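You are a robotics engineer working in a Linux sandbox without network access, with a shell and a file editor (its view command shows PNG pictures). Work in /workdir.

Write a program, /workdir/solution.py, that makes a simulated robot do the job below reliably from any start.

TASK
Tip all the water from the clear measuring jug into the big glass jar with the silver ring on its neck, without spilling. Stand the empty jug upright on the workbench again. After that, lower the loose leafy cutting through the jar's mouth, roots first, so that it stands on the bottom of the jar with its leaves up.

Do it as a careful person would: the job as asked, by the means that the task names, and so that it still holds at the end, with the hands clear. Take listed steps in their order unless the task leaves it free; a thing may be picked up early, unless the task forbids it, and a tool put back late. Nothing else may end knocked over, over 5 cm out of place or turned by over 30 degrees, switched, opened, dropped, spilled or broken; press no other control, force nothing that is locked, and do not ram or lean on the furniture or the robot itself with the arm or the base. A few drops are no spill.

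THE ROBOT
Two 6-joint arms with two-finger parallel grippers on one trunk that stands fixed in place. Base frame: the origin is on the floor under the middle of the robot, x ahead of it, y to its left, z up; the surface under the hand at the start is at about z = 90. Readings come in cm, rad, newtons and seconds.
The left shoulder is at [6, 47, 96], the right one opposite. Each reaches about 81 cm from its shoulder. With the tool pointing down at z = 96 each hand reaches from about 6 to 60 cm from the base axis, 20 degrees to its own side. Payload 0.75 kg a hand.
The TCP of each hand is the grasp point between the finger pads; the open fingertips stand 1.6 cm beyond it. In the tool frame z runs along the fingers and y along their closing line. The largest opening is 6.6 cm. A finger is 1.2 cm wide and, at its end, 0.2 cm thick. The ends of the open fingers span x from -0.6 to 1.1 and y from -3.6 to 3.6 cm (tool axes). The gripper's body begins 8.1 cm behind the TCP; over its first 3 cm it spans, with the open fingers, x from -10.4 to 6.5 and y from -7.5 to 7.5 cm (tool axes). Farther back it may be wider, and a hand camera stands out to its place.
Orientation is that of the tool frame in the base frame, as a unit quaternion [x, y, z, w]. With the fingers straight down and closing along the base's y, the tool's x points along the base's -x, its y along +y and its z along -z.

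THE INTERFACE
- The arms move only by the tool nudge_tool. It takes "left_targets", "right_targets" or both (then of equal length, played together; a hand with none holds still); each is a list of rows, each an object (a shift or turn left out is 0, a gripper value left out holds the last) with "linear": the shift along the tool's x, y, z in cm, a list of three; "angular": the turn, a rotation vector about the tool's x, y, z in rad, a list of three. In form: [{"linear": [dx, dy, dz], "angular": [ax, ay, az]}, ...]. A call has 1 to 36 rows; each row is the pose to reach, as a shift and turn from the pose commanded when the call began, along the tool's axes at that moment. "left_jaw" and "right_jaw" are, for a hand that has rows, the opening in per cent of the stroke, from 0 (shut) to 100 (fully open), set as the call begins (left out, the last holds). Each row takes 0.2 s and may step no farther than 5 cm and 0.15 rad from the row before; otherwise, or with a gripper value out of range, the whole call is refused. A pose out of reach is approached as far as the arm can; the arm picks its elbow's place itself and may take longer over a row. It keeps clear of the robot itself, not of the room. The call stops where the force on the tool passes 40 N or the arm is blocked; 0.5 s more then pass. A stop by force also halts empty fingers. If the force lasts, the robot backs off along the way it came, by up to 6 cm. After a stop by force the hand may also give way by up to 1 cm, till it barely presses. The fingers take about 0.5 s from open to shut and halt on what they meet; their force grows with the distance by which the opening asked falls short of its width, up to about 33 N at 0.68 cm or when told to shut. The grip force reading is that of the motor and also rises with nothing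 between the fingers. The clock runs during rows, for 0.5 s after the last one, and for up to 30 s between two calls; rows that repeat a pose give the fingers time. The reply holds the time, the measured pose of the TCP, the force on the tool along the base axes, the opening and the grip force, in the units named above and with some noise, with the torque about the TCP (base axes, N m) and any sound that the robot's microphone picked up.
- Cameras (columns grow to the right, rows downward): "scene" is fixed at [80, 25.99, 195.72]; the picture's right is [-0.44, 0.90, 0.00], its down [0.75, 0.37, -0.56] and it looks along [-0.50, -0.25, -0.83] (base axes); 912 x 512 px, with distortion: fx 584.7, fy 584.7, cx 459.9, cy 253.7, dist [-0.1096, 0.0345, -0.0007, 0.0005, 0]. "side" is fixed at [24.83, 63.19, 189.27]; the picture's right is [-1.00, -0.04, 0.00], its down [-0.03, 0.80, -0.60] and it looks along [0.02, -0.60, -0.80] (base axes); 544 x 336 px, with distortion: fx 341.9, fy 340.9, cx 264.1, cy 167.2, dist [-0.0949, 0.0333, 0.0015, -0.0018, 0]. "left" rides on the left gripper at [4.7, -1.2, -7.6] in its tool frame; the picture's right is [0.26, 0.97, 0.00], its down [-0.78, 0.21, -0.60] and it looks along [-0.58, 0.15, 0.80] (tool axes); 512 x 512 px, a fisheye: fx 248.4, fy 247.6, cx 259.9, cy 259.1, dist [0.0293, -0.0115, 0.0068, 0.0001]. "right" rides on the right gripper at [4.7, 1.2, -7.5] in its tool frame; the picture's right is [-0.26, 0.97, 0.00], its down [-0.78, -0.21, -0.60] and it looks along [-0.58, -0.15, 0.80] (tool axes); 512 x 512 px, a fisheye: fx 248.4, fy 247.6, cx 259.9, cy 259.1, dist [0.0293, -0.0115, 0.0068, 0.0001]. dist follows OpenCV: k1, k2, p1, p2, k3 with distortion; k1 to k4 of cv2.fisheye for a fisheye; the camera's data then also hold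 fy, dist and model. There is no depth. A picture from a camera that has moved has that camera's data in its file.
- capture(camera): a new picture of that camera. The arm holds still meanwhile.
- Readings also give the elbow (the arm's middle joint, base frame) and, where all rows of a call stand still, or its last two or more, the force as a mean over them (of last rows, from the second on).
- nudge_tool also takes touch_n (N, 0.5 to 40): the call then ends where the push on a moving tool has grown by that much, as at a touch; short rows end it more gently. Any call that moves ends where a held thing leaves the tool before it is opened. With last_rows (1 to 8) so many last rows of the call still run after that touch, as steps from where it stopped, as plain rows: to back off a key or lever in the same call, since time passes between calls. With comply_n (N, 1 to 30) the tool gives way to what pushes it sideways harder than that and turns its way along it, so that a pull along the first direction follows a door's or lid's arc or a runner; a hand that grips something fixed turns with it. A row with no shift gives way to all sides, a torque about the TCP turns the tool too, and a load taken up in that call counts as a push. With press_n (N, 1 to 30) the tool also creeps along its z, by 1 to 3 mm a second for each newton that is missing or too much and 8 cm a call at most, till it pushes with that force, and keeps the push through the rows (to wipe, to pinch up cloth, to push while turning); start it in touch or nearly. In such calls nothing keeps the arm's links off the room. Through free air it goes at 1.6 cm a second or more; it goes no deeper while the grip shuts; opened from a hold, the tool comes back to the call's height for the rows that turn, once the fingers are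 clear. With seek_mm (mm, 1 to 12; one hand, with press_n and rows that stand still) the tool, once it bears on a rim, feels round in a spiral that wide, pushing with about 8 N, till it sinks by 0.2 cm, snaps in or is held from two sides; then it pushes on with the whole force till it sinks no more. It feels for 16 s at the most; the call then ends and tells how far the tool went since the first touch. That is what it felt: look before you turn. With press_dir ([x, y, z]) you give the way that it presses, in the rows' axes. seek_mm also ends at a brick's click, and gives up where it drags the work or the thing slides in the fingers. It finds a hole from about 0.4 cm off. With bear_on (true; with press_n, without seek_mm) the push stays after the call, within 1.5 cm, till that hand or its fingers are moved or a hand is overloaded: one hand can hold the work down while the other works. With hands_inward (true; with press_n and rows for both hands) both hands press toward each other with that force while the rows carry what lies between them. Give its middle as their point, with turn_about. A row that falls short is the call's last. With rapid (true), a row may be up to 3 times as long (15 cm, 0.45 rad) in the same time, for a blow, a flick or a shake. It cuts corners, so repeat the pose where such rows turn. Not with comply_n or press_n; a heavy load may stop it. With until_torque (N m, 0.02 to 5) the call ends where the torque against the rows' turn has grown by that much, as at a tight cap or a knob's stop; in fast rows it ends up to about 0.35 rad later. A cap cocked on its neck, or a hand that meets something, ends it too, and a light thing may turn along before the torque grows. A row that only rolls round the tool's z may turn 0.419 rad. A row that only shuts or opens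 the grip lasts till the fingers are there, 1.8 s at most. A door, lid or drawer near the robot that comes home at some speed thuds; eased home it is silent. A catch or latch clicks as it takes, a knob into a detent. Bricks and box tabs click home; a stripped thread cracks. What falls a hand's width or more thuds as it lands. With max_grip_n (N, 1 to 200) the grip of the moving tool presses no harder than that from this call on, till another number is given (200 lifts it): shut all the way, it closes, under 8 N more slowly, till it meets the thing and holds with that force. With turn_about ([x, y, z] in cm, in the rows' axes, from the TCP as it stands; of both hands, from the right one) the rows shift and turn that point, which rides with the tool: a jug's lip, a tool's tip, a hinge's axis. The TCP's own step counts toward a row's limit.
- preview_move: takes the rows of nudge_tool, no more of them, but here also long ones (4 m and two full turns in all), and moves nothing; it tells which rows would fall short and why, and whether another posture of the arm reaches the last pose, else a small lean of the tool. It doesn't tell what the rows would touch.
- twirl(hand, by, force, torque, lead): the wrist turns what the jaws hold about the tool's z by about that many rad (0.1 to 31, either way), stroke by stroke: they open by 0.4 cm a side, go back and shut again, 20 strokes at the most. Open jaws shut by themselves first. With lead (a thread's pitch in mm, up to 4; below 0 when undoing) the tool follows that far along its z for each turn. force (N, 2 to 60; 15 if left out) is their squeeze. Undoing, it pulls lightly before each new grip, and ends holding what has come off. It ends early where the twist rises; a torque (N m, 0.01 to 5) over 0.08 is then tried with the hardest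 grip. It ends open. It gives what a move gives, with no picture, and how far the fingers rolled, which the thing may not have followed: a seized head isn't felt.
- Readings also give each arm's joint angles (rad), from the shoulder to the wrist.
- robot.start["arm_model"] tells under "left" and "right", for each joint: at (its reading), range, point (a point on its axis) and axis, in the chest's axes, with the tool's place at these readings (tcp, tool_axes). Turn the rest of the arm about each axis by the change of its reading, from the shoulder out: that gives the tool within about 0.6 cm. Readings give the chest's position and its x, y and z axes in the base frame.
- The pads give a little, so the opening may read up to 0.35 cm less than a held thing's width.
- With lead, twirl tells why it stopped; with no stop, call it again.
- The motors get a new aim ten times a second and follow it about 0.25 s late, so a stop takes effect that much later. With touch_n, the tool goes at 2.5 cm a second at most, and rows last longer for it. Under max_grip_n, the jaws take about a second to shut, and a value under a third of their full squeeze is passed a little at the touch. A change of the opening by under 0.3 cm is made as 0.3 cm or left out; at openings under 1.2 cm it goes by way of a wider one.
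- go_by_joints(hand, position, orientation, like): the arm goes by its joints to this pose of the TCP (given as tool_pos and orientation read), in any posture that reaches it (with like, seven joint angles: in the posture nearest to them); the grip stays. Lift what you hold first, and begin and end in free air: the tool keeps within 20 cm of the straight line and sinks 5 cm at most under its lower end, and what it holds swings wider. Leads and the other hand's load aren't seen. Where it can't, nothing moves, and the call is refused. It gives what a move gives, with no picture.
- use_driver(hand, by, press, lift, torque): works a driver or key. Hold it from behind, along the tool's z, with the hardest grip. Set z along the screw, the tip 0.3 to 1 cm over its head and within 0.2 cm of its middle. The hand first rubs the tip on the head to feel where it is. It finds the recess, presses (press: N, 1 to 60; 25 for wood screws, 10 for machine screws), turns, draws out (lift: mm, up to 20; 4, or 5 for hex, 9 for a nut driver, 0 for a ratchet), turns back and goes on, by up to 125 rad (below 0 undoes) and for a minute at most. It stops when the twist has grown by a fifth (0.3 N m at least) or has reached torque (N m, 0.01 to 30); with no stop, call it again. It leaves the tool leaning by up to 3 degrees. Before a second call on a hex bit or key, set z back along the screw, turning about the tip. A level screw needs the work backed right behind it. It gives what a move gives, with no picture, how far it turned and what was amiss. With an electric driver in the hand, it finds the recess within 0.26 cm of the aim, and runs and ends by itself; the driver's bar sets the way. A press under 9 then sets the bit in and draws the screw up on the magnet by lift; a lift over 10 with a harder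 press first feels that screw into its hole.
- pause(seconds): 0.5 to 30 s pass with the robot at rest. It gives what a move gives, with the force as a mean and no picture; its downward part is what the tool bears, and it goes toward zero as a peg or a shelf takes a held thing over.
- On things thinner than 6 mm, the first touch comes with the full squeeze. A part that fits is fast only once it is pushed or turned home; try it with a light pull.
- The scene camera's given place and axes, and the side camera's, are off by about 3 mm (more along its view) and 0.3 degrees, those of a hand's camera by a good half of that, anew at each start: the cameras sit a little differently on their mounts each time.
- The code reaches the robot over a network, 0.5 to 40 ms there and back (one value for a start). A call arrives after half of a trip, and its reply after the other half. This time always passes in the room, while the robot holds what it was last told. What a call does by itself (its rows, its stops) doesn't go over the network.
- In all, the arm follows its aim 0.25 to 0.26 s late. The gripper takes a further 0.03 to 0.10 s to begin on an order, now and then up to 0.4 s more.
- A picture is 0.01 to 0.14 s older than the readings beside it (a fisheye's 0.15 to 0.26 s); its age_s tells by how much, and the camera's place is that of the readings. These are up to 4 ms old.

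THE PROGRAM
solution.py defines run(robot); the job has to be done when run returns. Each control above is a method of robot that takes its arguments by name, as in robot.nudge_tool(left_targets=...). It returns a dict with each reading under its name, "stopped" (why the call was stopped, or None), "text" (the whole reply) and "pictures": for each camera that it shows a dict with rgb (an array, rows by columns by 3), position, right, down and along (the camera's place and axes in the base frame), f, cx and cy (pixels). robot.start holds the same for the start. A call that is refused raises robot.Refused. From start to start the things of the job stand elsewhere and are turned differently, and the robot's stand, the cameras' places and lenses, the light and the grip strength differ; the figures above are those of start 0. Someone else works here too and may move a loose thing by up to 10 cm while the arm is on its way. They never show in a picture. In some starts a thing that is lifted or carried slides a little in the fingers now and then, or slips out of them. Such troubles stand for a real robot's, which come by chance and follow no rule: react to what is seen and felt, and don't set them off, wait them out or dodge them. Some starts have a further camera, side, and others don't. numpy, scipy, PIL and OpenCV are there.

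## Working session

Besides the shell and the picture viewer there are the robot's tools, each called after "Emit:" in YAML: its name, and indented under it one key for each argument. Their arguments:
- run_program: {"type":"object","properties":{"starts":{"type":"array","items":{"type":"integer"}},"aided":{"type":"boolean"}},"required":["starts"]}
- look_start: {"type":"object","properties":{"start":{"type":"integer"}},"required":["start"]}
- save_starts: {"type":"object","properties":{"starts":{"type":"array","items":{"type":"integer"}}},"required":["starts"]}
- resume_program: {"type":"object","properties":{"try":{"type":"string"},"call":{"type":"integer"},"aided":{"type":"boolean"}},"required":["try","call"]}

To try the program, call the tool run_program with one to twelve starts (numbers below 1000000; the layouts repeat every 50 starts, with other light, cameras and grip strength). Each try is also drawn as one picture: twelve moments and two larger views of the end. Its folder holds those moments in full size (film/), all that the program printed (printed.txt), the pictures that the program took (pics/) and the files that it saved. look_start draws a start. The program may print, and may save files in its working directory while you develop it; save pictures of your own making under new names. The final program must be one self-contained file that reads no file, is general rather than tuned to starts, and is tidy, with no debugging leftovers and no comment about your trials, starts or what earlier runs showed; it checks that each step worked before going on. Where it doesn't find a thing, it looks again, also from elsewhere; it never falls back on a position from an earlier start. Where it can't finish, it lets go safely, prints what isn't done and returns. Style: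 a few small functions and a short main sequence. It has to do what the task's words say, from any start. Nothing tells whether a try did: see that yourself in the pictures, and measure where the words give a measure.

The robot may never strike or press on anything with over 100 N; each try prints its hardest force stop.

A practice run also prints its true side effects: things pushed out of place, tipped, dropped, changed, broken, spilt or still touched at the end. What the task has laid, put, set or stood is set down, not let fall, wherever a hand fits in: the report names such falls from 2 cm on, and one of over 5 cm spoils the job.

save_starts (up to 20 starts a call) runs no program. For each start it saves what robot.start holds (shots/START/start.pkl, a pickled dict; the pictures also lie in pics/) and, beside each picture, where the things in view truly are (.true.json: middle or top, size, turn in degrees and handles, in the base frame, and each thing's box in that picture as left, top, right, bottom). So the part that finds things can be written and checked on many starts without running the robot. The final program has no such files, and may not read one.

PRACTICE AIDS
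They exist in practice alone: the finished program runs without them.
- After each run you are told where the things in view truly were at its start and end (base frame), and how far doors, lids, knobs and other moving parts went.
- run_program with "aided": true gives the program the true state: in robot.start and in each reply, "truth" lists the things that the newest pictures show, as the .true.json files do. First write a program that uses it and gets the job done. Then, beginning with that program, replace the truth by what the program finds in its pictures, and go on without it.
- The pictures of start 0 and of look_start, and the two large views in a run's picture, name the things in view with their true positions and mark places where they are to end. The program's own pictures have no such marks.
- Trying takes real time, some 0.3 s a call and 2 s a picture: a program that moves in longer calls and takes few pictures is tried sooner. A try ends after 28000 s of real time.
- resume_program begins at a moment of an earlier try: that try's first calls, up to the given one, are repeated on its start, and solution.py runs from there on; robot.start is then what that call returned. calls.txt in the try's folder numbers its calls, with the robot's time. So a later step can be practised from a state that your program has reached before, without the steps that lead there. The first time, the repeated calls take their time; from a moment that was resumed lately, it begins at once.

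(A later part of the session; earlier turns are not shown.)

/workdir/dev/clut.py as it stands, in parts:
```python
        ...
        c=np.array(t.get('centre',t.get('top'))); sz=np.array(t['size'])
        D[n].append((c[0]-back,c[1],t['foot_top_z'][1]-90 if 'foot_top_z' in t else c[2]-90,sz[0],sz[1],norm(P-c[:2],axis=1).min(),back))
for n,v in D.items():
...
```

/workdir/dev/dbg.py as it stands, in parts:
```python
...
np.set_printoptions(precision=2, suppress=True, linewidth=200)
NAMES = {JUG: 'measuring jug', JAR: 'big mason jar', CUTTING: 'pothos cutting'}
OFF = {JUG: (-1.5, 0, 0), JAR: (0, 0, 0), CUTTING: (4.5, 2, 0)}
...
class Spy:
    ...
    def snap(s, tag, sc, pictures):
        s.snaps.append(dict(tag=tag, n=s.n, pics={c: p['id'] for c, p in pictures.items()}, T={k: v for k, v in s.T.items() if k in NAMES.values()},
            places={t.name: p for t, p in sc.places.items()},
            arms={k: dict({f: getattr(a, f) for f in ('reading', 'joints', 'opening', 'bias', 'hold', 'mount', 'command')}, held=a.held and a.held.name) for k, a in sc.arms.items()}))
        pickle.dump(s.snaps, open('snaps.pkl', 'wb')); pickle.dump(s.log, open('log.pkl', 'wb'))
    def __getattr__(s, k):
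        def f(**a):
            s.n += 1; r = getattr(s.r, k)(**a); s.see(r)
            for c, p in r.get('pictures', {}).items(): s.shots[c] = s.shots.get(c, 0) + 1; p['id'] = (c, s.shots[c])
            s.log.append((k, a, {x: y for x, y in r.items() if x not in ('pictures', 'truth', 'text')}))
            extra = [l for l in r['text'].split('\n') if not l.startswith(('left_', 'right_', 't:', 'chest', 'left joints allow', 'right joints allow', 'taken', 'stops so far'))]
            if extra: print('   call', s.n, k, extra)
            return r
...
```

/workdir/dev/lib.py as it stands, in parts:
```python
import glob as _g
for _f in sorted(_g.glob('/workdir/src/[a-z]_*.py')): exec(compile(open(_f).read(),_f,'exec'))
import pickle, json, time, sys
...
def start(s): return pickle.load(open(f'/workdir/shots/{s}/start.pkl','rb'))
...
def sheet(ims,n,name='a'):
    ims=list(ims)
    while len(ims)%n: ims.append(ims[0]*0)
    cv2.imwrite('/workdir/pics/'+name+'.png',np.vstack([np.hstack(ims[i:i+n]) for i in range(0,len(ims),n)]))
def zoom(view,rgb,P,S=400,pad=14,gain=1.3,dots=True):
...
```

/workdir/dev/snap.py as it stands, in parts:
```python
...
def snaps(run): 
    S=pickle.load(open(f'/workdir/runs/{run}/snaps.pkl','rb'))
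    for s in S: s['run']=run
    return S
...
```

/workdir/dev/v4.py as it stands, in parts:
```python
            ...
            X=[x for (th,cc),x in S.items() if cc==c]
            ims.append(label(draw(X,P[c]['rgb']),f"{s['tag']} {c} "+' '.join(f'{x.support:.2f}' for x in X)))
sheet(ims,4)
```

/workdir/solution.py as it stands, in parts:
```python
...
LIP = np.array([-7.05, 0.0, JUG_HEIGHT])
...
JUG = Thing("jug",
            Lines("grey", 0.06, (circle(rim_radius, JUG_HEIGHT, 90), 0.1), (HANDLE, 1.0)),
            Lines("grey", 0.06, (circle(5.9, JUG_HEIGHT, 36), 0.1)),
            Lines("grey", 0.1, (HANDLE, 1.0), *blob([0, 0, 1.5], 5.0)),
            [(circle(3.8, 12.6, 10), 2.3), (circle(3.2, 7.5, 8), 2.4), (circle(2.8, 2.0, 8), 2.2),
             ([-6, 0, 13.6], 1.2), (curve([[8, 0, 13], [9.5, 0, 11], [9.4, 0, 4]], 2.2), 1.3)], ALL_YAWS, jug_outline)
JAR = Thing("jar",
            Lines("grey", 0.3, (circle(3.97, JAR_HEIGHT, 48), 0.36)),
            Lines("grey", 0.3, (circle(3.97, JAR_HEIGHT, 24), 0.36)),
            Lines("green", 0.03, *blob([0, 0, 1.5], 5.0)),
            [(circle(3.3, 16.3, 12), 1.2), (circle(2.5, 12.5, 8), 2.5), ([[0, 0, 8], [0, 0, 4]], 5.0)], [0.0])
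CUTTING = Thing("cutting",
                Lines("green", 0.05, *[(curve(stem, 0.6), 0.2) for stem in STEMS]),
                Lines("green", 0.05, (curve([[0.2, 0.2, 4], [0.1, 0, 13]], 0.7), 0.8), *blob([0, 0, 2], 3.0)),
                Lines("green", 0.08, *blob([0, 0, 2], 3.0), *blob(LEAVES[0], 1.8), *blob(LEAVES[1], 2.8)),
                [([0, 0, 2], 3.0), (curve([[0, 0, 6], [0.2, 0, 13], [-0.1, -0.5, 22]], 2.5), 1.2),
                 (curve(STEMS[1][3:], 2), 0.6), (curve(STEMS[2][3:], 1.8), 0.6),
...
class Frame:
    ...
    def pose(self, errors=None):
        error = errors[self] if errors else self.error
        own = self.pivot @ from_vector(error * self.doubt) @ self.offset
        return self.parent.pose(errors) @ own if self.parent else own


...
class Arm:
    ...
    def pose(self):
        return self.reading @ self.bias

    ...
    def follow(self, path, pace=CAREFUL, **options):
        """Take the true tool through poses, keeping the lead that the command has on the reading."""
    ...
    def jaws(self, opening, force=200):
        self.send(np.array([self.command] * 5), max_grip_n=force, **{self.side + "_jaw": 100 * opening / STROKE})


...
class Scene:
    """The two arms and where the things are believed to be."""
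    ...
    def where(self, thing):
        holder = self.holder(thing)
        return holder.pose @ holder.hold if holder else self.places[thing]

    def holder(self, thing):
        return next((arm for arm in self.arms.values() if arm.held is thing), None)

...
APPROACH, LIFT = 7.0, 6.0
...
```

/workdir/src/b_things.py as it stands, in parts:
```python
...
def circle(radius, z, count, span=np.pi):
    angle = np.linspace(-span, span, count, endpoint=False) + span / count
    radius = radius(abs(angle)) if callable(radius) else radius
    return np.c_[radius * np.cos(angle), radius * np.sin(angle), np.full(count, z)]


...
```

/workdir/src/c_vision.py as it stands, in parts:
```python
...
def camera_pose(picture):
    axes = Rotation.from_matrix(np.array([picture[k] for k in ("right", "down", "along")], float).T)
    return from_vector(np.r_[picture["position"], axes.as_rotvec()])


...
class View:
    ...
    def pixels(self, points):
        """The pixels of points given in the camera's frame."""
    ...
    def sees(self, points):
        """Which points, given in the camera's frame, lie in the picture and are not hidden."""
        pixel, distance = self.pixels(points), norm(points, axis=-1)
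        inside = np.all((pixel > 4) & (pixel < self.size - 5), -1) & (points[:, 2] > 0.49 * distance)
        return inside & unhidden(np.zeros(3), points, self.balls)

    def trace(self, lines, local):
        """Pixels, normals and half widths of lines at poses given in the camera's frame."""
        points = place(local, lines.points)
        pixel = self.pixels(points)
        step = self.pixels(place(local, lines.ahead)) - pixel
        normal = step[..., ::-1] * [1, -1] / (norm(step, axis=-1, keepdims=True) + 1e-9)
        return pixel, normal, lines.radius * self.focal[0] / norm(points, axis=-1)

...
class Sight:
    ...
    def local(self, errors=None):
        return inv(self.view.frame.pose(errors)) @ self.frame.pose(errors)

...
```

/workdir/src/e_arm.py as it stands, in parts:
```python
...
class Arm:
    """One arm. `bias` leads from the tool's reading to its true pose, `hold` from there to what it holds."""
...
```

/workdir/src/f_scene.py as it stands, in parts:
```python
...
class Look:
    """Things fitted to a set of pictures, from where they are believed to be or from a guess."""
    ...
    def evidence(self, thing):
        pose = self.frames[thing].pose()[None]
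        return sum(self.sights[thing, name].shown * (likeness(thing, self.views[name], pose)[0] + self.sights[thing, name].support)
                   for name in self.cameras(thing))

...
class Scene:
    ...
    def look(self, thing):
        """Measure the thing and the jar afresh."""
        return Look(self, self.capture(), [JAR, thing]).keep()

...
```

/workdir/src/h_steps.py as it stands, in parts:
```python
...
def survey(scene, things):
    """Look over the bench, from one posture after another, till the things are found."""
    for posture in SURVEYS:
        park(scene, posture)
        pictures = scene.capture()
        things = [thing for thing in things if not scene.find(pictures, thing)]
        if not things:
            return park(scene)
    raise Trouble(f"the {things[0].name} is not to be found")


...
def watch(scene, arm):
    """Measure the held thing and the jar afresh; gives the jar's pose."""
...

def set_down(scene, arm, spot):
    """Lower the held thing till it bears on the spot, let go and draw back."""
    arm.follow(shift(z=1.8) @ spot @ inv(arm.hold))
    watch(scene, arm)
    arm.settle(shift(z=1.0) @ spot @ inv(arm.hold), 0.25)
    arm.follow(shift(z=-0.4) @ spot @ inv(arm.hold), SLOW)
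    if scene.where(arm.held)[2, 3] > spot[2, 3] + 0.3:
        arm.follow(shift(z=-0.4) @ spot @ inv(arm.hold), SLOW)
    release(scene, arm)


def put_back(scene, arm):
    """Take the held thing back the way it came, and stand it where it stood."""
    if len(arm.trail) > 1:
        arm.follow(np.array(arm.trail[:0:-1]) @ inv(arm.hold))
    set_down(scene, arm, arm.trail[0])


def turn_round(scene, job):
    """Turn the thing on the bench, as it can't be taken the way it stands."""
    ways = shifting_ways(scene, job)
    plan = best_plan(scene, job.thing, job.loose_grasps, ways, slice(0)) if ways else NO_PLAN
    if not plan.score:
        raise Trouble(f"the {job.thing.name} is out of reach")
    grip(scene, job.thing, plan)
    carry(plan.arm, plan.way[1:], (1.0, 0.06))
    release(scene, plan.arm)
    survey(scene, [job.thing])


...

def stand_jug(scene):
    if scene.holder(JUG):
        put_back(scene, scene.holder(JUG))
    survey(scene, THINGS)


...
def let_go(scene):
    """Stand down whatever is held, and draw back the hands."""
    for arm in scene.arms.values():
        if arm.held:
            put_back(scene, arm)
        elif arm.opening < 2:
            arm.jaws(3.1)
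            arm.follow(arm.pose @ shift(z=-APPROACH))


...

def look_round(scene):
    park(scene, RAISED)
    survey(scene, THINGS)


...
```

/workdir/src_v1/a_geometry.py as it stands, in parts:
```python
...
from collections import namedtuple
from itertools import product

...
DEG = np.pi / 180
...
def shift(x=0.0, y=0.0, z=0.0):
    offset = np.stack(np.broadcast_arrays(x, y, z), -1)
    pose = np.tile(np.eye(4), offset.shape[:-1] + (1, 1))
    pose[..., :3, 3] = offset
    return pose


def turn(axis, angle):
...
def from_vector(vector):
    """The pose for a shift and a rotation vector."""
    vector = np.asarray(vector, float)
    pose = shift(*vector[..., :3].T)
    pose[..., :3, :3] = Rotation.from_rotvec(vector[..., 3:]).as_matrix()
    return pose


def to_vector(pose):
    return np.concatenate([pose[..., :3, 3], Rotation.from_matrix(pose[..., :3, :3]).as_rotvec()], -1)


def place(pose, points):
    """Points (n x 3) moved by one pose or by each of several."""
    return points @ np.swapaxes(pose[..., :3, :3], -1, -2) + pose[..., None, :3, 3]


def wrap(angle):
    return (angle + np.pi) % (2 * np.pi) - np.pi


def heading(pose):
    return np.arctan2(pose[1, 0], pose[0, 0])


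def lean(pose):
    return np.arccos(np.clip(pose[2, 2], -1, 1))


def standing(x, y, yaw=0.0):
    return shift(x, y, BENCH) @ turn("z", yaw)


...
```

```bash
cd /workdir; python - <<'E'
p='/workdir/src/h_steps.py'; s=open(p).read()
s=s.replace('''        if arm.held:
            put_back(scene, arm)
        elif arm.opening < 2:
            arm.jaws(3.1)
            arm.follow(arm.pose @ shift(z=-APPROACH))
''','''        with suppress(Trouble, scene.robot.Refused):
            if arm.held:
                watch(scene, arm)
                put_back(scene, arm)
        with suppress(Trouble, scene.robot.Refused):
            if arm.opening < 2.5:
                arm.held = None
                arm.jaws(3.1)
                arm.follow(arm.pose @ shift(z=-APPROACH))
''')
open(p,'w').write(s)
p='/workdir/src/a_geometry.py'; s=open(p).read()
s=s.replace("from itertools","from contextlib import suppress\nfrom itertools")
open(p,'w').write(s)
E
cat > dev/h.py <<'E'


# ---- debugging harness
import pickle, time, inspect
np.set_printoptions(precision=2, suppress=True, linewidth=220)
NAMES = {JUG: 'measuring jug', JAR: 'big mason jar', CUTTING: 'pothos cutting'}
OFF = {JUG: (-1.5, 0, 0), JAR: (0, 0, 0), CUTTING: (4.5, 2, 0)}
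MID = {JUG: 7.22, JAR: 8.7, CUTTING: 13.9}
def tpose(T, th, prior=None):
    t = T[NAMES[th]]
    if prior is None: return standing(t['centre'][0], t['centre'][1], 0 if th is JAR else t['yaw'] * DEG) @ shift(*OFF[th]) @ shift(z=t['foot_top_z'][0] - 90)
    c = -np.array(OFF[th], float) + [0, 0, MID[th]]
    def res(v):
        p = prior @ from_vector(v); r = list((place(p, c[None])[0] - t['centre']) / .03) + [(lean(p) / DEG - t['tilt']) / .5] + list(v[3:] / DEG / [1.0 if th is JUG else 5, 5, 5])
        if t['tilt'] < 60 and th is not JAR: r.append(wrap(heading(p) - t['yaw'] * DEG) / DEG / .5)
        if th is JUG: r += list((place(p, np.array([[9.6, 0, 8.0]]))[0] - t['handles'][0]) / .05)
        return r
    return prior @ from_vector(least_squares(res, np.full(6, 1e-3)).x)
def vec(p): v = to_vector(p); return np.r_[v[:3], v[3:] / DEG]
def sup(sights): return ' '.join(f'{t.name[:3]}/{c[0]}:{s.support:.2f}*{s.shown:.1f}' for (t, c), s in sights.items() if s.shown > .05)
def stack(): return '>'.join(f.function for f in inspect.stack()[::-1] if f.function in ('pour', 'plant', 'stand_jug', 'look_round', 'fetch', 'grip', 'set_down', 'survey', 'let_go', 'turn_round'))
def say(*a): print(*a, file=open('log.txt', 'a'))
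class Spy:
    def __init__(s, robot):
        s.r = robot; s.start = robot.start; s.Refused = robot.Refused; s.T = {}; s.n = 0; s.t = 0; s.see(robot.start); s.shots = {c: 0 for c in robot.start['pictures']}; s.snaps = []; s.log = []
    def see(s, r):
        for t in r.get('truth', []):
            if t['name'] in NAMES.values():
                old = s.T.get(t['name']); s.T[t['name']] = t
                if old and norm(np.subtract(old['centre'], t['centre'])) > .25 and not (SC and SC[0].holder({v: k for k, v in NAMES.items()}[t['name']])): say('  !! moved', s.n, t['name'], old['centre'], old['yaw'], '->', t['centre'], t['yaw'], 'tilt', t['tilt'])
        s.t = r.get('t', s.t)
    def __getattr__(s, k):
        def f(**a):
            s.n += 1; r = getattr(s.r, k)(**a); s.see(r)
            for c, p in r.get('pictures', {}).items():
                s.shots[c] = s.shots.get(c, 0) + 1; p['id'] = (c, s.shots[c]); p['box'] = {t['name']: t.get('box') for t in r.get('truth', []) if t['name'] in NAMES.values()}
            s.log.append((k, a, {x: y for x, y in r.items() if x not in ('pictures', 'truth', 'text')}))
            extra = [l for l in r['text'].split('\n') if not l.startswith(('left_', 'right_', 't:', 'chest', 'left joints allow', 'right joints allow', 'taken', 'stops so far'))]
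            if extra: say('  !! call', s.n, k, stack(), extra)
            return r
        return f
SC = []; _capture, _keep, _run, _init, _plan = Scene.capture, Look.keep, run, Scene.__init__, best_plan
def init(sc, robot): _init(sc, robot); SC.append(sc)
def capture(sc):
    P = _capture(sc); s = sc.robot
    s.snaps.append(dict(tag=stack(), n=s.n, pics={c: p['id'] for c, p in P.items()}, box={c: p['box'] for c, p in P.items()}, T=dict(s.T), places={t.name: p for t, p in sc.places.items()},
        arms={k: dict({f: getattr(a, f) for f in ('reading', 'joints', 'opening', 'bias', 'hold', 'mount', 'command')}, held=a.held and a.held.name) for k, a in sc.arms.items()}))
    pickle.dump(s.snaps, open('snaps.pkl', 'wb')); pickle.dump(s.log, open('log.pkl', 'wb'))
    return P
def keep(look):
    sc = look.scene; s = sc.robot; th = list(look.frames)[-1]; arm = sc.holder(th); before = sc.where(th) if arm else None
    cheat = CHEAT and th is not CUTTING
    if not cheat: _keep(look)
    est = look.frames[th].pose(); txt = f'{len(s.snaps) - 1} n{s.n} t{s.t:.0f} {stack()} {sup(look.sights)} ev {look.evidence(th):.1f}'
    if NAMES[th] in s.T and NAMES[JAR] in s.T:
        jar, tj = look.frames[JAR].pose()[:3, 3], tpose(s.T, JAR)[:3, 3]
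        if arm:
            tr = tpose(s.T, th, before if th is JUG else est); pt = (LIP if th is JUG else np.zeros(3))[None]; rel = place(tr, pt)[0] - tj
            txt += f' | tilt {lean(tr) / DEG:.0f} true {rel} err {place(est, pt)[0] - jar - rel} was {place(before, pt)[0] - sc.places[JAR][:3, 3] - rel} rot {vec(inv(tr) @ est)[3:].round()} w {arm.opening}'
        else: txt += f' | err {vec(inv(tpose(s.T, th)) @ est)[[0, 1, 2, 5]]} jar {(jar - tj)[:2]}'
    txt += ' b ' + ' '.join(str(vec(inv(a.reading) @ look.hands[k].pose()).round(1)) for k, a in sc.arms.items() if look.hands[k].error.any() and (not arm or a is arm))
    say(txt)
    if cheat:
        for t in look.frames:
            if not sc.holder(t): sc.places[t] = tpose(s.T, t)
    return look
def best_plan(*a):
    p = _plan(*a)
    if 'shifting_ways' not in [f.function for f in inspect.stack()]: say('  plan', a[1].name, round(float(p.score), 2), p.score and (p.arm.side, p.grasp[:3, 3], round(-np.arcsin(p.grasp[2, 2]) / DEG), round(heading(p.way[-1] @ turn('y', lean(p.way[-1]))) / DEG)))
    return p
Scene.__init__, Scene.capture, Look.keep = init, capture, keep
if CHEAT:
    _cameras = Look.cameras
    Look.cameras = lambda look, th: list(look.views) if th is not CUTTING and 'find' not in [f.function for f in inspect.stack()] else _cameras(look, th)
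def run(robot):
    t = time.time(); spy = Spy(robot); _run(spy); say('end', spy.n, 't', spy.t, 'real', round(time.time() - t), [(t['centre'], t['yaw'], t['tilt']) for t in spy.T.values()])
E
cat > mk.sh <<'E'
#!/bin/bash
# mk.sh [0|1|final]
cd /workdir
if [ "$1" = final ]; then cat src/*.py > solution.py; else (cat src/*.py; echo "CHEAT=$1"; cat dev/h.py) > solution.py; fi
python -m py_compile solution.py && wc -l solution.py
E
chmod +x mk.sh; ./mk.sh 1
```

```text
1112 solution.py
```

Emit:
run_program:
  starts: [3]
  aided: true

```text
start 3: the program ran to its end; ended at 255 s after 183 calls; force stops 0; side effects: none; picture: runs/012_start3/film.png
truly, at the start (base frame, cm): measuring jug middle [30.6, 19.7, 97.2], turned -82.0 degrees; big mason jar middle [40.7, -2.7, 98.7], turned -111.0 degrees; workbench top top [58.5, -23.0, 90.0], turned -90.0 degrees; pothos cutting middle [33.5, -18.7, 103.9], turned -19.0 degrees; mason jar top [40.7, -2.7, 90.4], turned -111.0 degrees; bottle opener middle [35.5, 55.4, 90.6], turned -146.0 degrees; key ring middle [38.7, 57.5, 90.3], turned to -0.5 degrees (shut -5.0, open 150.0); case clip middle [47.8, 57.1, 91.3], turned to -0.0 degrees (shut 0.0, open 90.0); pliers middle [51.4, -49.1, 90.8], turned -90.0 degrees; 4 mm heat-shrink tube middle [50.8, 52.6, 90.7], turned -90.0 degrees; 4 mm heat-shrink tube middle [51.0, 53.1, 90.7], turned -90.0 degrees; 4 mm heat-shrink tube middle [51.1, 53.5, 90.7], turned -90.0 degrees; 4 mm heat-shrink tube middle [51.0, 53.9, 90.7], turned -90.0 degrees; 4 mm heat-shrink tube middle [51.1, 54.3, 90.7], turned -90.0 degrees; 4 mm heat-shrink tube middle [51.0, 54.7, 90.7], turned -90.0 degrees; 4 mm heat-shrink tube middle [50.9, 55.1, 90.7], turned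 -89.0 degrees
truly, at the end (base frame, cm): measuring jug middle [32.3, 18.7, 97.2], turned -64.0 degrees; big mason jar middle [40.7, -2.7, 98.7], turned -112.0 degrees; workbench top top [58.5, -23.0, 90.0], turned -90.0 degrees; pothos cutting middle [37.1, 0.5, 104.3], turned -64.0 degrees; mason jar top [40.7, -2.7, 90.4], turned -112.0 degrees; bottle opener middle [35.5, 55.4, 90.6], turned -146.0 degrees; key ring middle [38.7, 57.5, 90.3], turned to -0.5 degrees (shut -5.0, open 150.0)
truly, parts that move: key ring turns from -5 (shut) to 150 (open) degrees: -0.5 at the start, -0.5 to -0.5 on the way, -0.5 at the end; case clip turns from 0 (shut) to 90 (open) degrees: -0 at the start, -0 to -0 on the way, -0 at the end; second drone motor turns from 0 (shut) to 360 (open) degrees: -0 at the start, -0 to -0 on the way, -0 at the end; kitchen scale tare button slides from 0 (shut) to 2 (open) mm: -0 at the start, -0 to -0 on the way, -0 at the end; second drone motor turns from 0 (shut) to 360 (open) degrees: -0 at the start, -0 to -0 on the way, -0 at the end; second drone motor turns from 0 (shut) to 360 (open) degrees: -0 at the start, -0 to -0 on the way, -0 at the end; second drone motor turns from 0 (shut) to 360 (open) degrees: -0 at the start, -0 to -0 on the way, -0 at the end; second drone motor turns from 0 (shut) to 360 (open) degrees: -0 at the start, -0 to -0 on the way, -0 at the end
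stand_jug: the left arm was stopped: stopped in row 6 (left hand): the held thing left the tool; the commanded pose is now the measured one
```

```bash
cd /workdir; cat runs/012_start3/log.txt | cut -c1-330
```

```text
0 n8 t8 look_round>survey jar/s:1.00*1.0 jar/l:0.67*0.6 jar/r:0.39*1.0 ev 2.9 | err [-0.24 -0.04 -0.    0.34] jar [-0.24 -0.04] b [ 0.1  0.1  0.1 -0.9  0.8  1.8] [-0.1  0.1 -0.  -1.7 -2.   3.7]
0 n8 t8 look_round>survey jar/s:1.00*1.0 jar/l:0.00*0.2 jar/r:0.37*1.0 jug/s:0.23*0.4 jug/l:0.83*1.0 jug/r:0.35*0.4 ev 1.5 | err [ 1.99 -0.44  0.01 -0.21] jar [ 0.13 -0.33] b [ 0.2  0.1  0.   0.2 -0.3  4.3] [-0.1  0.1 -0.  -0.7 -3.4  3. ]
0 n8 t8 look_round>survey jar/s:1.00*1.0 jar/l:0.00*0.1 jar/r:0.35*1.0 cut/s:0.76*1.0 cut/l:0.54*0.7 cut/r:0.80*1.0 ev 3.4 | err [-0.11 -0.48 -0.03 -0.22] jar [-0.14 -0.27] b [ 0.1  0.1  0.  -2.6  0.1  3.6] [-0.2  0.1 -0.3  0.6 -2.2  1.5]
  plan jug 0.85 ('left', array([ 9.5 , -0.6 ,  9.44]), 35, -162)
  plan jug 0.85 ('left', array([ 9.5 , -0.6 ,  9.44]), 35, -162)
1 n14 t33 pour>fetch>grip jar/s:1.00*1.0 jar/r:0.58*1.0 jug/s:0.75*1.0 jug/l:0.80*0.6 jug/r:0.69*0.3 ev 2.1 | err [-0.07 -0.18  0.12  0.51] jar [-0.18 -0.16] b [ 1.  -0.1  0.7  0.8 -1.9  3.1] [-0.   0.1  0.2 -0.  -1.7  2.3]
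2 n23 t41 pour>fetch>grip jar/s:1.00*1.0 jar/r:0.59*1.0 jug/s:0.76*1.0 jug/l:0.77*0.5 jug/r:0.72*0.3 ev 1.9 | err [-0.22 -0.03  0.05  1.38] jar [-0.09  0.13] b [-0.5 -0.2 -0.6 -1.2 -2.6  2.4] [-0.   0.2  0.2  0.  -2.3  1.9]
3 n28 t44 pour>fetch>grip jar/s:1.00*1.0 jar/r:0.58*1.0 jug/s:0.72*1.0 jug/l:0.75*0.5 jug/r:0.70*0.3 ev 1.9 | err [-0.17 -0.    0.04  1.43] jar [-0.07  0.05] b [-0.5 -0.2 -0.5 -1.  -2.4  2.2] [-0.   0.2  0.2  0.1 -2.3  1.9]
  !! moved 30 measuring jug [30.8, 19.6, 97.2] -80.0 -> [30.9, 19.3, 97.3] -79.0 tilt 0
4 n35 t51 pour>fetch jar/s:0.98*0.9 jar/l:0.00*0.1 jar/r:0.59*1.0 jug/s:0.68*1.0 jug/l:0.67*0.3 jug/r:0.33*0.2 ev 1.3 | tilt 2 true [-11.48  30.26  18.63] err [-0.24  0.46  0.57] was [0.19 0.21 0.24] rot [-0.  0.  1.] w 0.94 b [-0.1  0.3  0.1 -2.8  2.9 -1. ]
  plan jug 0.91 ('left', array([ 9.6 , -0.57, 10.34]), 35, -162)
5 n41 t59 pour>fetch jar/s:0.99*0.9 jar/l:0.00*0.1 jar/r:1.00*1.0 jug/s:0.62*1.0 jug/l:0.69*0.3 jug/r:0.74*0.7 ev 1.6 | tilt 1 true [-11.56  30.28  18.7 ] err [ 0.49 -0.06  0.02] was [0.26 0.21 0.34] rot [ 1.  1. -1.] w 0.94 b [ 0.3 -0.1  0.6 -1.3  2.4  0.7]
6 n46 t68 pour>fetch jar/s:1.00*1.0 jar/r:1.00*1.0 jug/s:0.55*0.5 jug/l:0.72*0.3 jug/r:0.30*0.9 ev 0.7 | tilt 11 true [-8.73 -2.72 19.38] err [ 0.94 -0.15  2.06] was [-0.01  0.26  1.79] rot [ 9. -0. -3.] w 0.94 b [-0.6  0.1 -0.1  0.3 -3.9  5.3]
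7 n51 t73 pour jar/s:1.00*1.0 jar/r:0.96*1.0 jug/s:0.95*0.4 jug/l:0.37*0.3 jug/r:0.90*0.9 ev 1.4 | tilt 35 true [-4.09 -2.03 19.93] err [ 0.17 -0.76 -0.1 ] was [0.9  0.39 1.77] rot [-7. -1. -1.] w 0.94 b [ 1.   0.3  0.6 -1.6  3.9 -0.7]
8 n60 t82 pour jar/s:1.00*0.4 jar/l:0.75*0.3 jar/r:0.98*1.0 jug/s:0.54*0.5 jug/l:0.83*0.3 jug/r:0.36*1.0 ev 0.7 | tilt 47 true [-3.06 -0.59 21.79] err [1.03 0.54 0.8 ] was [1.16 0.51 1.6 ] rot [-1. -3.  0.] w 0.94 b [0.3 0.2 0.  0.5 2.3 2.1]
9 n66 t90 pour jar/s:0.81*0.3 jar/l:0.00*0.1 jar/r:0.90*1.0 jug/s:0.39*0.6 jug/l:0.89*0.3 jug/r:0.75*0.9 ev 0.9 | tilt 58 true [-2.26 -0.78 18.97] err [ 0.34 -0.74 -0.03] was [1.42 0.47 1.34] rot [-9. -3.  0.] w 0.94 b [ 0.5  0.3  0.7 -1.7  6.   2.5]
10 n71 t97 pour jar/s:0.88*0.7 jar/l:0.00*0.1 jar/r:0.85*1.0 jug/s:0.74*0.7 jug/l:0.78*0.3 jug/r:0.77*0.9 ev 1.2 | tilt 73 true [-2.64 -0.74 18.77] err [ 0.19 -1.06  0.16] was [1.65 0.3  1.  ] rot [-7.  1. -1.] w 0.94 b [ 0.6  0.6  0.9 -3.3  2.1  5.3]
11 n77 t109 pour jar/s:0.98*1.0 jar/l:0.00*0.1 jar/r:0.70*1.0 jug/s:0.77*0.9 jug/l:0.48*0.3 jug/r:0.81*1.0 ev 1.3 | tilt 100 true [-2.77 -0.86 19.28] err [ 0.42 -1.06  0.18] was [1.78 0.4  0.66] rot [-6. -0. -2.] w 0.92 b [ 0.7  0.8  0.9 -2.7  1.9  6. ]
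  !! call 81 nudge_tool stand_jug>set_down ['stopped in row 6 (left hand): the held thing left the tool; the commanded pose is now the measured one']
12 n85 t128 let_go jar/s:1.00*1.0 jar/l:0.27*0.3 jar/r:1.00*1.0 jug/s:0.51*1.0 jug/l:0.03*0.3 jug/r:0.13*0.7 ev 0.7 | tilt 0 true [-12.28  27.73  14.42] err [-0.07  2.04  2.32] was [1.07 3.08 2.46] rot [-3. -0. -9.] w 0.0 b [-0.2 -0.5  0.4 -2.3  0.8 -3.5]
  !! moved 86 measuring jug [32.3, 17.4, 97.2] -63.0 -> [32.3, 18.7, 97.2] -64.0 tilt 0
14 n99 t147 stand_jug>survey jar/s:1.00*1.0 jar/l:0.98*1.0 jar/r:0.35*1.0 ev 4.3 | err [-0.21 -0.03 -0.   -0.12] jar [-0.21 -0.03] b [ 0.1  0.2  0.1 -2.1  2.2  2.3] [-0.  -0.  -0.  -1.6 -2.   3.9]
14 n99 t147 stand_jug>survey jar/s:1.00*1.0 jar/l:0.98*1.0 jar/r:0.34*1.0 jug/s:0.81*0.2 jug/l:0.63*1.0 jug/r:0.49*0.6 ev 1.2 | err [ -0.16  -0.32   0.03 -13.93] jar [0.07 0.16] b [ 0.7  0.4  0.1 -2.1  2.2  1.3] [-0.  -0.4 -0.4 -3.9 -1.3  3.6]
14 n99 t147 stand_jug>survey jar/s:1.00*1.0 jar/l:0.98*1.0 jar/r:0.36*1.0 cut/s:0.79*1.0 cut/l:0.49*0.7 cut/r:0.77*1.0 ev 3.4 | err [0.24 0.47 0.11 0.08] jar [ 0.59 -0.  ] b [ 0.1  0.2  0.1 -2.7  1.6  2.1] [ 0.8  0.  -0.1 -0.6 -4.6  3.4]
  plan cutting 0.29 ('right', array([-0.1 , -0.55, 21.  ]), 22, -69)
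  plan cutting 0.29 ('right', array([-0.1 , -0.55, 21.  ]), 22, -69)
15 n106 t173 plant>fetch>grip jar/s:1.00*1.0 jar/l:0.98*1.0 jar/r:0.35*1.0 cut/s:0.79*1.0 cut/l:0.54*0.8 cut/r:0.99*0.8 ev 3.5 | err [-0.06 -0.16  0.09 -0.23] jar [ 0.17 -0.33] b [ 0.1  0.2  0.1 -2.3  1.6  2.5] [-0.  -0.3  0.2  1.3  0.5  1.8]
16 n112 t178 plant>fetch>grip jar/s:1.00*1.0 jar/l:0.99*1.0 jar/r:0.31*1.0 cut/s:0.79*1.0 cut/l:0.57*0.8 cut/r:0.98*0.7 ev 3.3 | err [-0.09 -0.26  0.07 -0.14] jar [ 0.14 -0.39] b [ 0.1  0.1  0.  -2.2  1.7  2.5] [ 0.1 -0.1  0.2  0.8  0.5  1.7]
17 n117 t181 plant>fetch>grip jar/s:1.00*1.0 jar/l:0.99*1.0 jar/r:0.38*1.0 cut/s:0.80*1.0 cut/l:0.56*0.7 cut/r:0.99*0.7 ev 3.3 | err [-0.05 -0.36 -0.   -0.09] jar [ 0.04 -0.29] b [ 0.1  0.1  0.  -2.2  1.7  2.5] [ 0.3 -0.   0.2  1.2  0.5  2.1]
  !! moved 119 pothos cutting [33.5, -18.7, 103.9] -19.0 -> [32.7, -18.8, 104.6] -22.0 tilt 6
18 n124 t188 plant>fetch jar/s:0.99*1.0 jar/l:1.00*1.0 jar/r:0.78*1.0 cut/s:0.69*1.0 cut/l:0.58*0.4 cut/r:0.96*0.5 ev 2.4 | tilt 5 true [ -3.71 -15.89   8.48] err [-0.53 -0.05  0.18] was [ 1.69  0.89 -0.55] rot [-1.  1. -1.] w 0.0 b [-0.1 -0.3  0.2  2.5  1.4  3.3]
  plan cutting 0.53 ('right', array([-0.31, -0.43, 20.83]), 23, -64)
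19 n130 t197 plant>fetch jar/s:1.00*1.0 jar/l:1.00*1.0 jar/r:0.73*1.0 cut/s:0.75*1.0 cut/l:0.80*1.0 cut/r:0.93*0.6 ev 3.6 | tilt 5 true [ -3.84 -15.75   8.58] err [-0.07 -0.24 -0.03] was [-0.23 -0.4   0.15] rot [-0.  0. -1.] w 0.0 b [ 0.  -0.3  0.3  2.1  0.9  2.5]
20 n135 t203 plant>fetch jar/s:0.98*1.0 jar/l:0.96*1.0 cut/s:0.85*1.0 cut/l:0.95*0.6 cut/r:0.93*0.6 ev 3.2 | tilt 2 true [-0.    0.44 20.2 ] err [-0.1  -0.23 -0.19] was [-0.18 -0.79 -0.53] rot [-0. -0. -1.] w 0.0 b [-0.3 -0.2  0.1  1.1 -1.   1.5]
21 n143 t210 plant jar/s:0.96*1.0 jar/l:0.89*1.0 cut/s:0.83*1.0 cut/l:0.96*0.7 cut/r:0.96*0.6 ev 3.4 | tilt 0 true [ 0.03  0.3  19.  ] err [-0.04 -0.25 -0.1 ] was [-0.05 -0.19 -0.16] rot [-0. -0. -0.] w 0.0 b [-0.3 -0.2  0.1  1.  -1.   1.3]
22 n151 t217 plant jar/s:0.88*1.0 jar/l:0.88*1.0 cut/s:0.84*1.0 cut/l:0.98*0.8 cut/r:0.93*0.6 ev 3.4 | tilt 0 true [ 0.03  0.2  18.8 ] err [-0.05 -0.23 -0.14] was [-0.05 -0.14 -0.13] rot [-0. -0. -0.] w 0.0 b [-0.3 -0.2  0.1  0.9 -0.7  1.2]
23 n159 t224 plant jar/s:0.98*1.0 jar/l:0.95*1.0 cut/s:0.86*1.0 cut/l:0.90*1.0 cut/r:0.96*0.6 ev 3.9 | tilt 1 true [-0.09  0.07 14.53] err [ 0.05 -0.27 -0.21] was [ 0.2  -0.79 -0.02] rot [ 0.  0. -0.] w 0.0 b [-0.1 -0.2  0.   1.4 -1.1  1.7]
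24 n165 t231 plant jar/s:0.98*1.0 jar/l:0.97*1.0 jar/r:0.76*0.5 cut/s:0.80*1.0 cut/l:0.73*1.0 cut/r:0.92*0.6 ev 3.6 | tilt 2 true [ 0.35 -0.16  7.08] err [-0.11 -0.14 -0.2 ] was [-0.23  0.22 -0.15] rot [-0.  0. -1.] w 0.0 b [-0.1  0.   0.1  1.2 -0.2  1.1]
25 n170 t234 plant>set_down jar/s:0.97*1.0 jar/l:0.94*1.0 jar/r:0.57*1.0 cut/s:0.71*1.0 cut/l:0.56*1.0 cut/r:0.74*0.6 ev 3.0 | tilt 1 true [-0.17 -0.22  2.58] err [-0.06 -0.01 -0.18] was [-0.13  0.32 -0.09] rot [ 0.  0. -0.] w 0.0 b [0.  0.  0.2 0.7 0.5 1. ]
26 n183 t255 plant jar/s:0.98*1.0 jar/l:0.91*0.3 jar/r:0.37*1.0 cut/s:0.70*1.0 cut/l:0.76*0.6 cut/r:0.21*1.0 ev 2.0 | err [-0.23 -0.19 -0.   -0.22] jar [-0.08  0.03] b [ 0.2  0.1  0.1 -2.3  1.9  2.2] [-0.1  0.  -0.  -1.6 -2.3  3.9]
end 183 t 254.8 real 326 [([32.3, 18.7, 97.2], -64.0, 0), ([40.7, -2.7, 98.7], -112.0, 0), ([37.1, 0.5, 104.3], -64.0, 0)]
```

```bash
cd /workdir; cat > dev/snap.py <<'E'
import glob as _g, pickle, json, sys
for _f in sorted(_g.glob('/workdir/src/[a-z]_*.py')): exec(compile(open(_f).read(),_f,'exec'))
_h=open('/workdir/dev/h.py').read(); exec(_h[:_h.index('def stack')])
BY={t.name:t for t in NAMES}
def snaps(run):
    S=pickle.load(open(f'/workdir/runs/{run}/snaps.pkl','rb'))
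    for i,s in enumerate(S): s['run']=run; s['i']=i
    return S
def pic(run,pid):
    f=sorted(_g.glob(f'/workdir/runs/{run}/pics/*_{pid[0]}.png'))[pid[1]]
    p=json.load(open(f[:-3]+'json')); p['rgb']=cv2.imread(f)[...,::-1]; return p
def restore(s):
    sc=Scene.__new__(Scene); sc.arms={}; sc.places={BY[k]:v for k,v in s['places'].items()}
    for k,d in s['arms'].items():
        a=Arm.__new__(Arm); a.__dict__.update(d); a.side=k; a.held=BY.get(d['held']); sc.arms[k]=a
    P={c:pic(s['run'],i) for c,i in s['pics'].items()}; sc.eye=np.array(P['scene']['position']) if 'scene' in P else None
    return sc,P
def draw(sights,rgb,S=400,pad=12,gain=1.3,box=None,full=False):
    U=np.vstack([s.view.pixels(place(s.local(),s.lines.points)) for s in sights]); U=np.clip(U,0,sights[0].view.size)
    lo,hi=U.min(0),U.max(0); c=(lo+hi)/2; h=(hi-lo).max()/2+pad
    if full: c=sights[0].view.size/2; h=256
    k=S/(2*h); M=np.array([[k,0,-(c[0]-h)*k],[0,k,-(c[1]-h)*k]])
    o=np.clip(cv2.warpAffine(np.ascontiguousarray(rgb[...,::-1]),M,(S,S),flags=cv2.INTER_CUBIC)*float(gain),0,255).astype(np.uint8)
    for s in sights:
        P=place(s.local(),s.lines.points); w=np.zeros(len(P))
        if s.marks: w[s.marks[0]]=s.marks[3]*(1+s.view.trace(s.lines,s.local())[2][s.marks[0]]/4)
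        for p,v,ww in zip((s.view.pixels(P)-(c-h))*k,s.view.sees(P),w):
            cv2.circle(o,(int(round(p[0]*16)),int(round(p[1]*16))),14,((0,255,0) if ww>.6 else (0,0,255)) if v else (255,0,0),-1,cv2.LINE_AA,4)
    if box: a,b=(np.reshape(box,(2,2))-(c-h))*k; cv2.rectangle(o,tuple(int(x) for x in a),tuple(int(x) for x in b),(255,0,255),1)
    return o
def label(o,t): cv2.putText(o,t,(3,14),0,.45,(0,255,255),1,cv2.LINE_AA); return o
def sheet(ims,n,name='a'):
    ims=list(ims)
    while len(ims)%n: ims.append(ims[0]*0)
    cv2.imwrite('/workdir/pics/'+name+'.png',np.vstack([np.hstack(ims[i:i+n]) for i in range(0,len(ims),n)]))
def relook(s,th,truth=False):
    sc,P=restore(s)
    for t in NAMES:
        if t not in sc.places or (truth and not sc.holder(t)): sc.places[t]=tpose(s['T'],t)
    return Look(sc,P,[JAR,th] if th is not JAR else [JAR]),P
def show(run,items,n=4,S=380,**kw):
    SS=snaps(run); ims=[]
    for i,th,cams in items:
        L,P=relook(SS[i],th)
        for c in cams:
            c={'s':'scene','l':'left','r':'right'}[c]; X=[L.sights[th,c]]+([L.sights[JAR,c]] if L.sights[JAR,c].shown>.5 and th is not JAR else [])
            ims.append(label(draw(X,P[c]['rgb'],S,box=SS[i]['box'][c].get(NAMES[th]),**kw),f"{i} {c} "+' '.join(f'{x.support:.2f}' for x in X)))
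    sheet(ims,n); return ims
E
cat > dev/v10.py <<'E'
exec(open('/workdir/dev/snap.py').read())
show('012_start3',[(0,JUG,'lr'),(4,JUG,'l'),(6,JUG,'lr'),(8,JUG,'r'),(11,JUG,'lr')],full=True)
E
python dev/v10.py
```

```text
(no output)
```

View /workdir/pics/a.png

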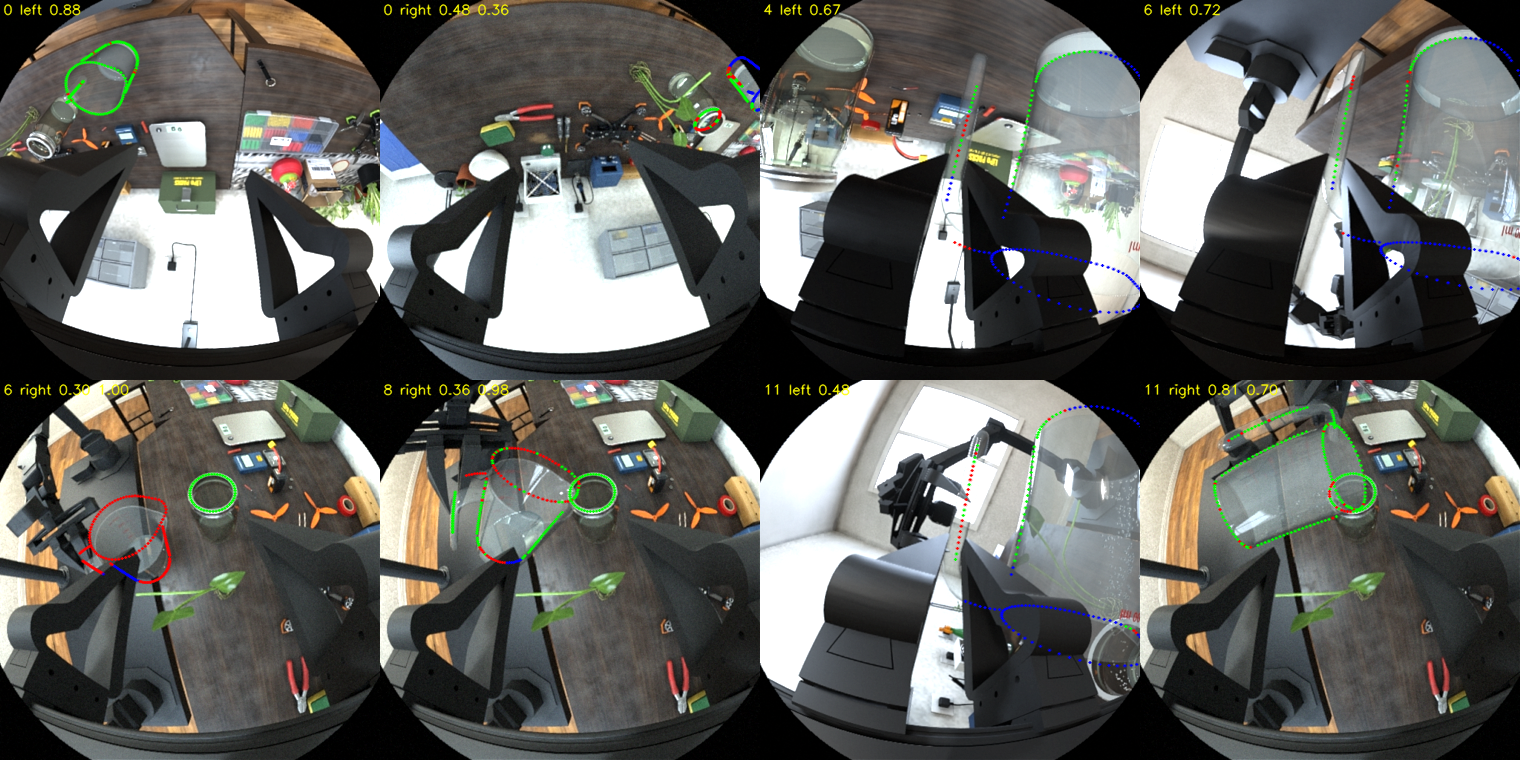

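```bash
cd /workdir; python - <<'E'
import pickle,numpy as np
L=pickle.load(open('runs/012_start3/log.pkl','rb'))
for i,(k,a,r) in enumerate(L[28:86],29):
    if k!='capture' and 'right_targets' not in a: print(i,k,len(a.get('left_targets',[])),r['t'],r['left_tool_pos'],r['left_ft_force'],r['left_grip_width'],r['left_gripper_force'],np.round(np.delete(r['left_joint angles'],2),2),r.get('sound',''))
print(L[80][2].keys())
E
```

```text
29 nudge_tool 5 46.4 [31.08, 11.52, 100.38] [-1.1, -2.8, 6.8] 3.11 0.1 [ 1.34  0.18  1.82 -1.03  1.24  1.91] 
30 nudge_tool 5 48.3 [31.16, 11.6, 100.34] [-1.6, 1.2, 6.1] 0.94 33.4 [ 1.34  0.18  1.83 -1.04  1.24  1.91] 
31 nudge_tool 6 50.1 [31.18, 11.41, 104.16] [1.3, -0.1, -12.5] 0.94 32.6 [ 1.34  0.15  1.72 -0.99  1.33  1.76] 
32 pause 0 51.1 [31.18, 11.35, 104.23] [0.1, -0.2, -11.8] 0.94 33.1 [ 1.34  0.15  1.72 -0.99  1.33  1.76] 
38 pause 0 59.4 [31.21, 11.34, 104.54] [1.3, -4.1, -7.5] 0.94 33.2 [ 1.34  0.15  1.72 -0.99  1.33  1.76] 
42 nudge_tool 28 66.5 [15.49, -9.86, 110.01] [-3.8, 18.6, -9.5] 0.94 33.1 [ 1.41  0.18  1.5  -0.03  0.49  0.27] 
43 pause 0 67.6 [15.5, -9.89, 110.05] [-4.5, 17.7, -9.1] 0.94 32.4 [ 1.41  0.18  1.49 -0.02  0.49  0.27] 
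47 nudge_tool 14 71.8 [22.11, -8.63, 117.89] [-11.3, 17.5, -12.2] 0.94 33.1 [ 1.14  0.2   1.28  0.7   0.75 -0.07] 
48 pause 0 72.8 [22.12, -8.67, 117.93] [-7.5, 13.8, -8.9] 0.94 33.1 [ 1.14  0.2   1.27  0.7   0.75 -0.07] 
52 nudge_tool 3 74.6 [22.07, -8.66, 117.78] [4.2, -10.7, 4.6] 0.94 32.9 [ 1.14  0.2   1.28  0.7   0.75 -0.05] 
53 nudge_tool 3 75.9 [22.13, -8.52, 117.18] [8.3, -16.1, 4.7] 0.94 33.4 [ 1.13  0.2   1.29  0.71  0.75 -0.06] 
54 nudge_tool 4 77.2 [22.27, -8.45, 117.22] [7.4, -16.5, 0.5] 0.94 32.8 [ 1.13  0.2   1.3   0.71  0.74 -0.06] 
55 nudge_tool 4 78.6 [22.07, -8.19, 117.82] [4.3, -10.5, -3.5] 0.94 32.9 [ 1.13  0.19  1.3   0.71  0.74 -0.06] 
56 nudge_tool 8 80.7 [24.92, -6.34, 122.87] [-11.4, 14.7, -12.5] 0.94 33.0 [ 1.01  0.19  1.19  0.93  0.89 -0.06] 
57 pause 0 81.8 [24.96, -6.36, 122.89] [-11.3, 15.9, -13.8] 0.94 33.0 [ 1.01  0.2   1.19  0.93  0.89 -0.06] 
61 nudge_tool 6 84.4 [25.4, -7.08, 121.18] [-6.2, 7.5, -4.2] 0.94 32.9 [ 1.01  0.23  1.19  0.93  0.89 -0.07] 
62 nudge_tool 20 88.9 [28.27, -6.35, 122.51] [-14.7, 16.4, -12.8] 0.94 33.2 [ 0.92  0.28  1.13  1.1   0.97 -0.01] 
63 pause 0 90.0 [28.29, -6.35, 122.54] [-13.9, 14.4, -11.7] 0.94 32.8 [ 0.92  0.28  1.13  1.1   0.98 -0.01] 
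67 nudge_tool 24 96.0 [31.4, -5.27, 124.63] [-12.0, 10.6, -9.5] 0.94 33.2 [0.83 0.34 1.06 1.31 1.06 0.07] 
68 pause 0 97.0 [31.41, -5.26, 124.64] [-11.2, 9.7, -8.7] 0.94 33.3 [0.83 0.34 1.06 1.31 1.06 0.07] 
72 nudge_tool 22 102.9 [35.08, -4.05, 126.43] [-18.3, 14.3, -11.6] 0.92 32.3 [0.74 0.42 0.97 1.49 1.12 0.19] 
73 nudge_tool 21 107.7 [38.98, -2.79, 127.05] [-20.9, 14.9, -11.3] 0.92 33.0 [0.68 0.49 0.92 1.65 1.15 0.3 ] 
74 pause 0 108.7 [38.99, -2.78, 127.08] [-19.4, 14.6, -11.2] 0.92 33.0 [0.68 0.49 0.92 1.65 1.15 0.3 ] 
78 pause 0 113.3 [39.02, -2.78, 127.13] [-12.0, 8.1, -6.0] 0.92 32.5 [0.68 0.5  0.91 1.65 1.15 0.3 ] 
79 nudge_tool 27 119.2 [16.52, -10.11, 109.94] [4.3, -15.7, 4.2] 0.82 33.5 [1.37 0.2  1.48 0.13 0.5  0.17] 
80 nudge_tool 27 125.2 [30.89, 12.05, 106.95] [-4.0, 15.0, -6.9] 0.8 33.4 [ 1.34  0.08  1.72 -0.98  1.33  1.74] 
81 nudge_tool 6 127.3 [31.3, 11.53, 102.86] [-0.7, 5.2, -1.6] 0.0 25.9 [ 1.34  0.15  1.78 -1.02  1.28  1.85] 
82 pause 0 128.4 [31.3, 11.52, 102.87] [0.0, 4.6, -0.8] 0.0 25.8 [ 1.34  0.15  1.78 -1.02  1.28  1.85] 
86 nudge_tool 5 130.9 [31.31, 11.52, 102.89] [0.0, -1.5, 1.5] 3.11 0.1 [ 1.34  0.15  1.78 -1.02  1.28  1.85] 
dict_keys(['stopped', 't', 'left_tool_pos', 'left_orientation', 'left_ft_force', 'left_moment', 'left_grip_width', 'left_gripper_force', 'left_joint angles', 'left_elbow', 'right_tool_pos', 'right_orientation', 'right_ft_force', 'right_moment', 'right_grip_width', 'right_gripper_force', 'right_joint angles', 'right_elbow', "left joints allow a turn about the tool's z of", 'chest position', 'chest axes', 'stopped in row 6 (left hand)'])
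```

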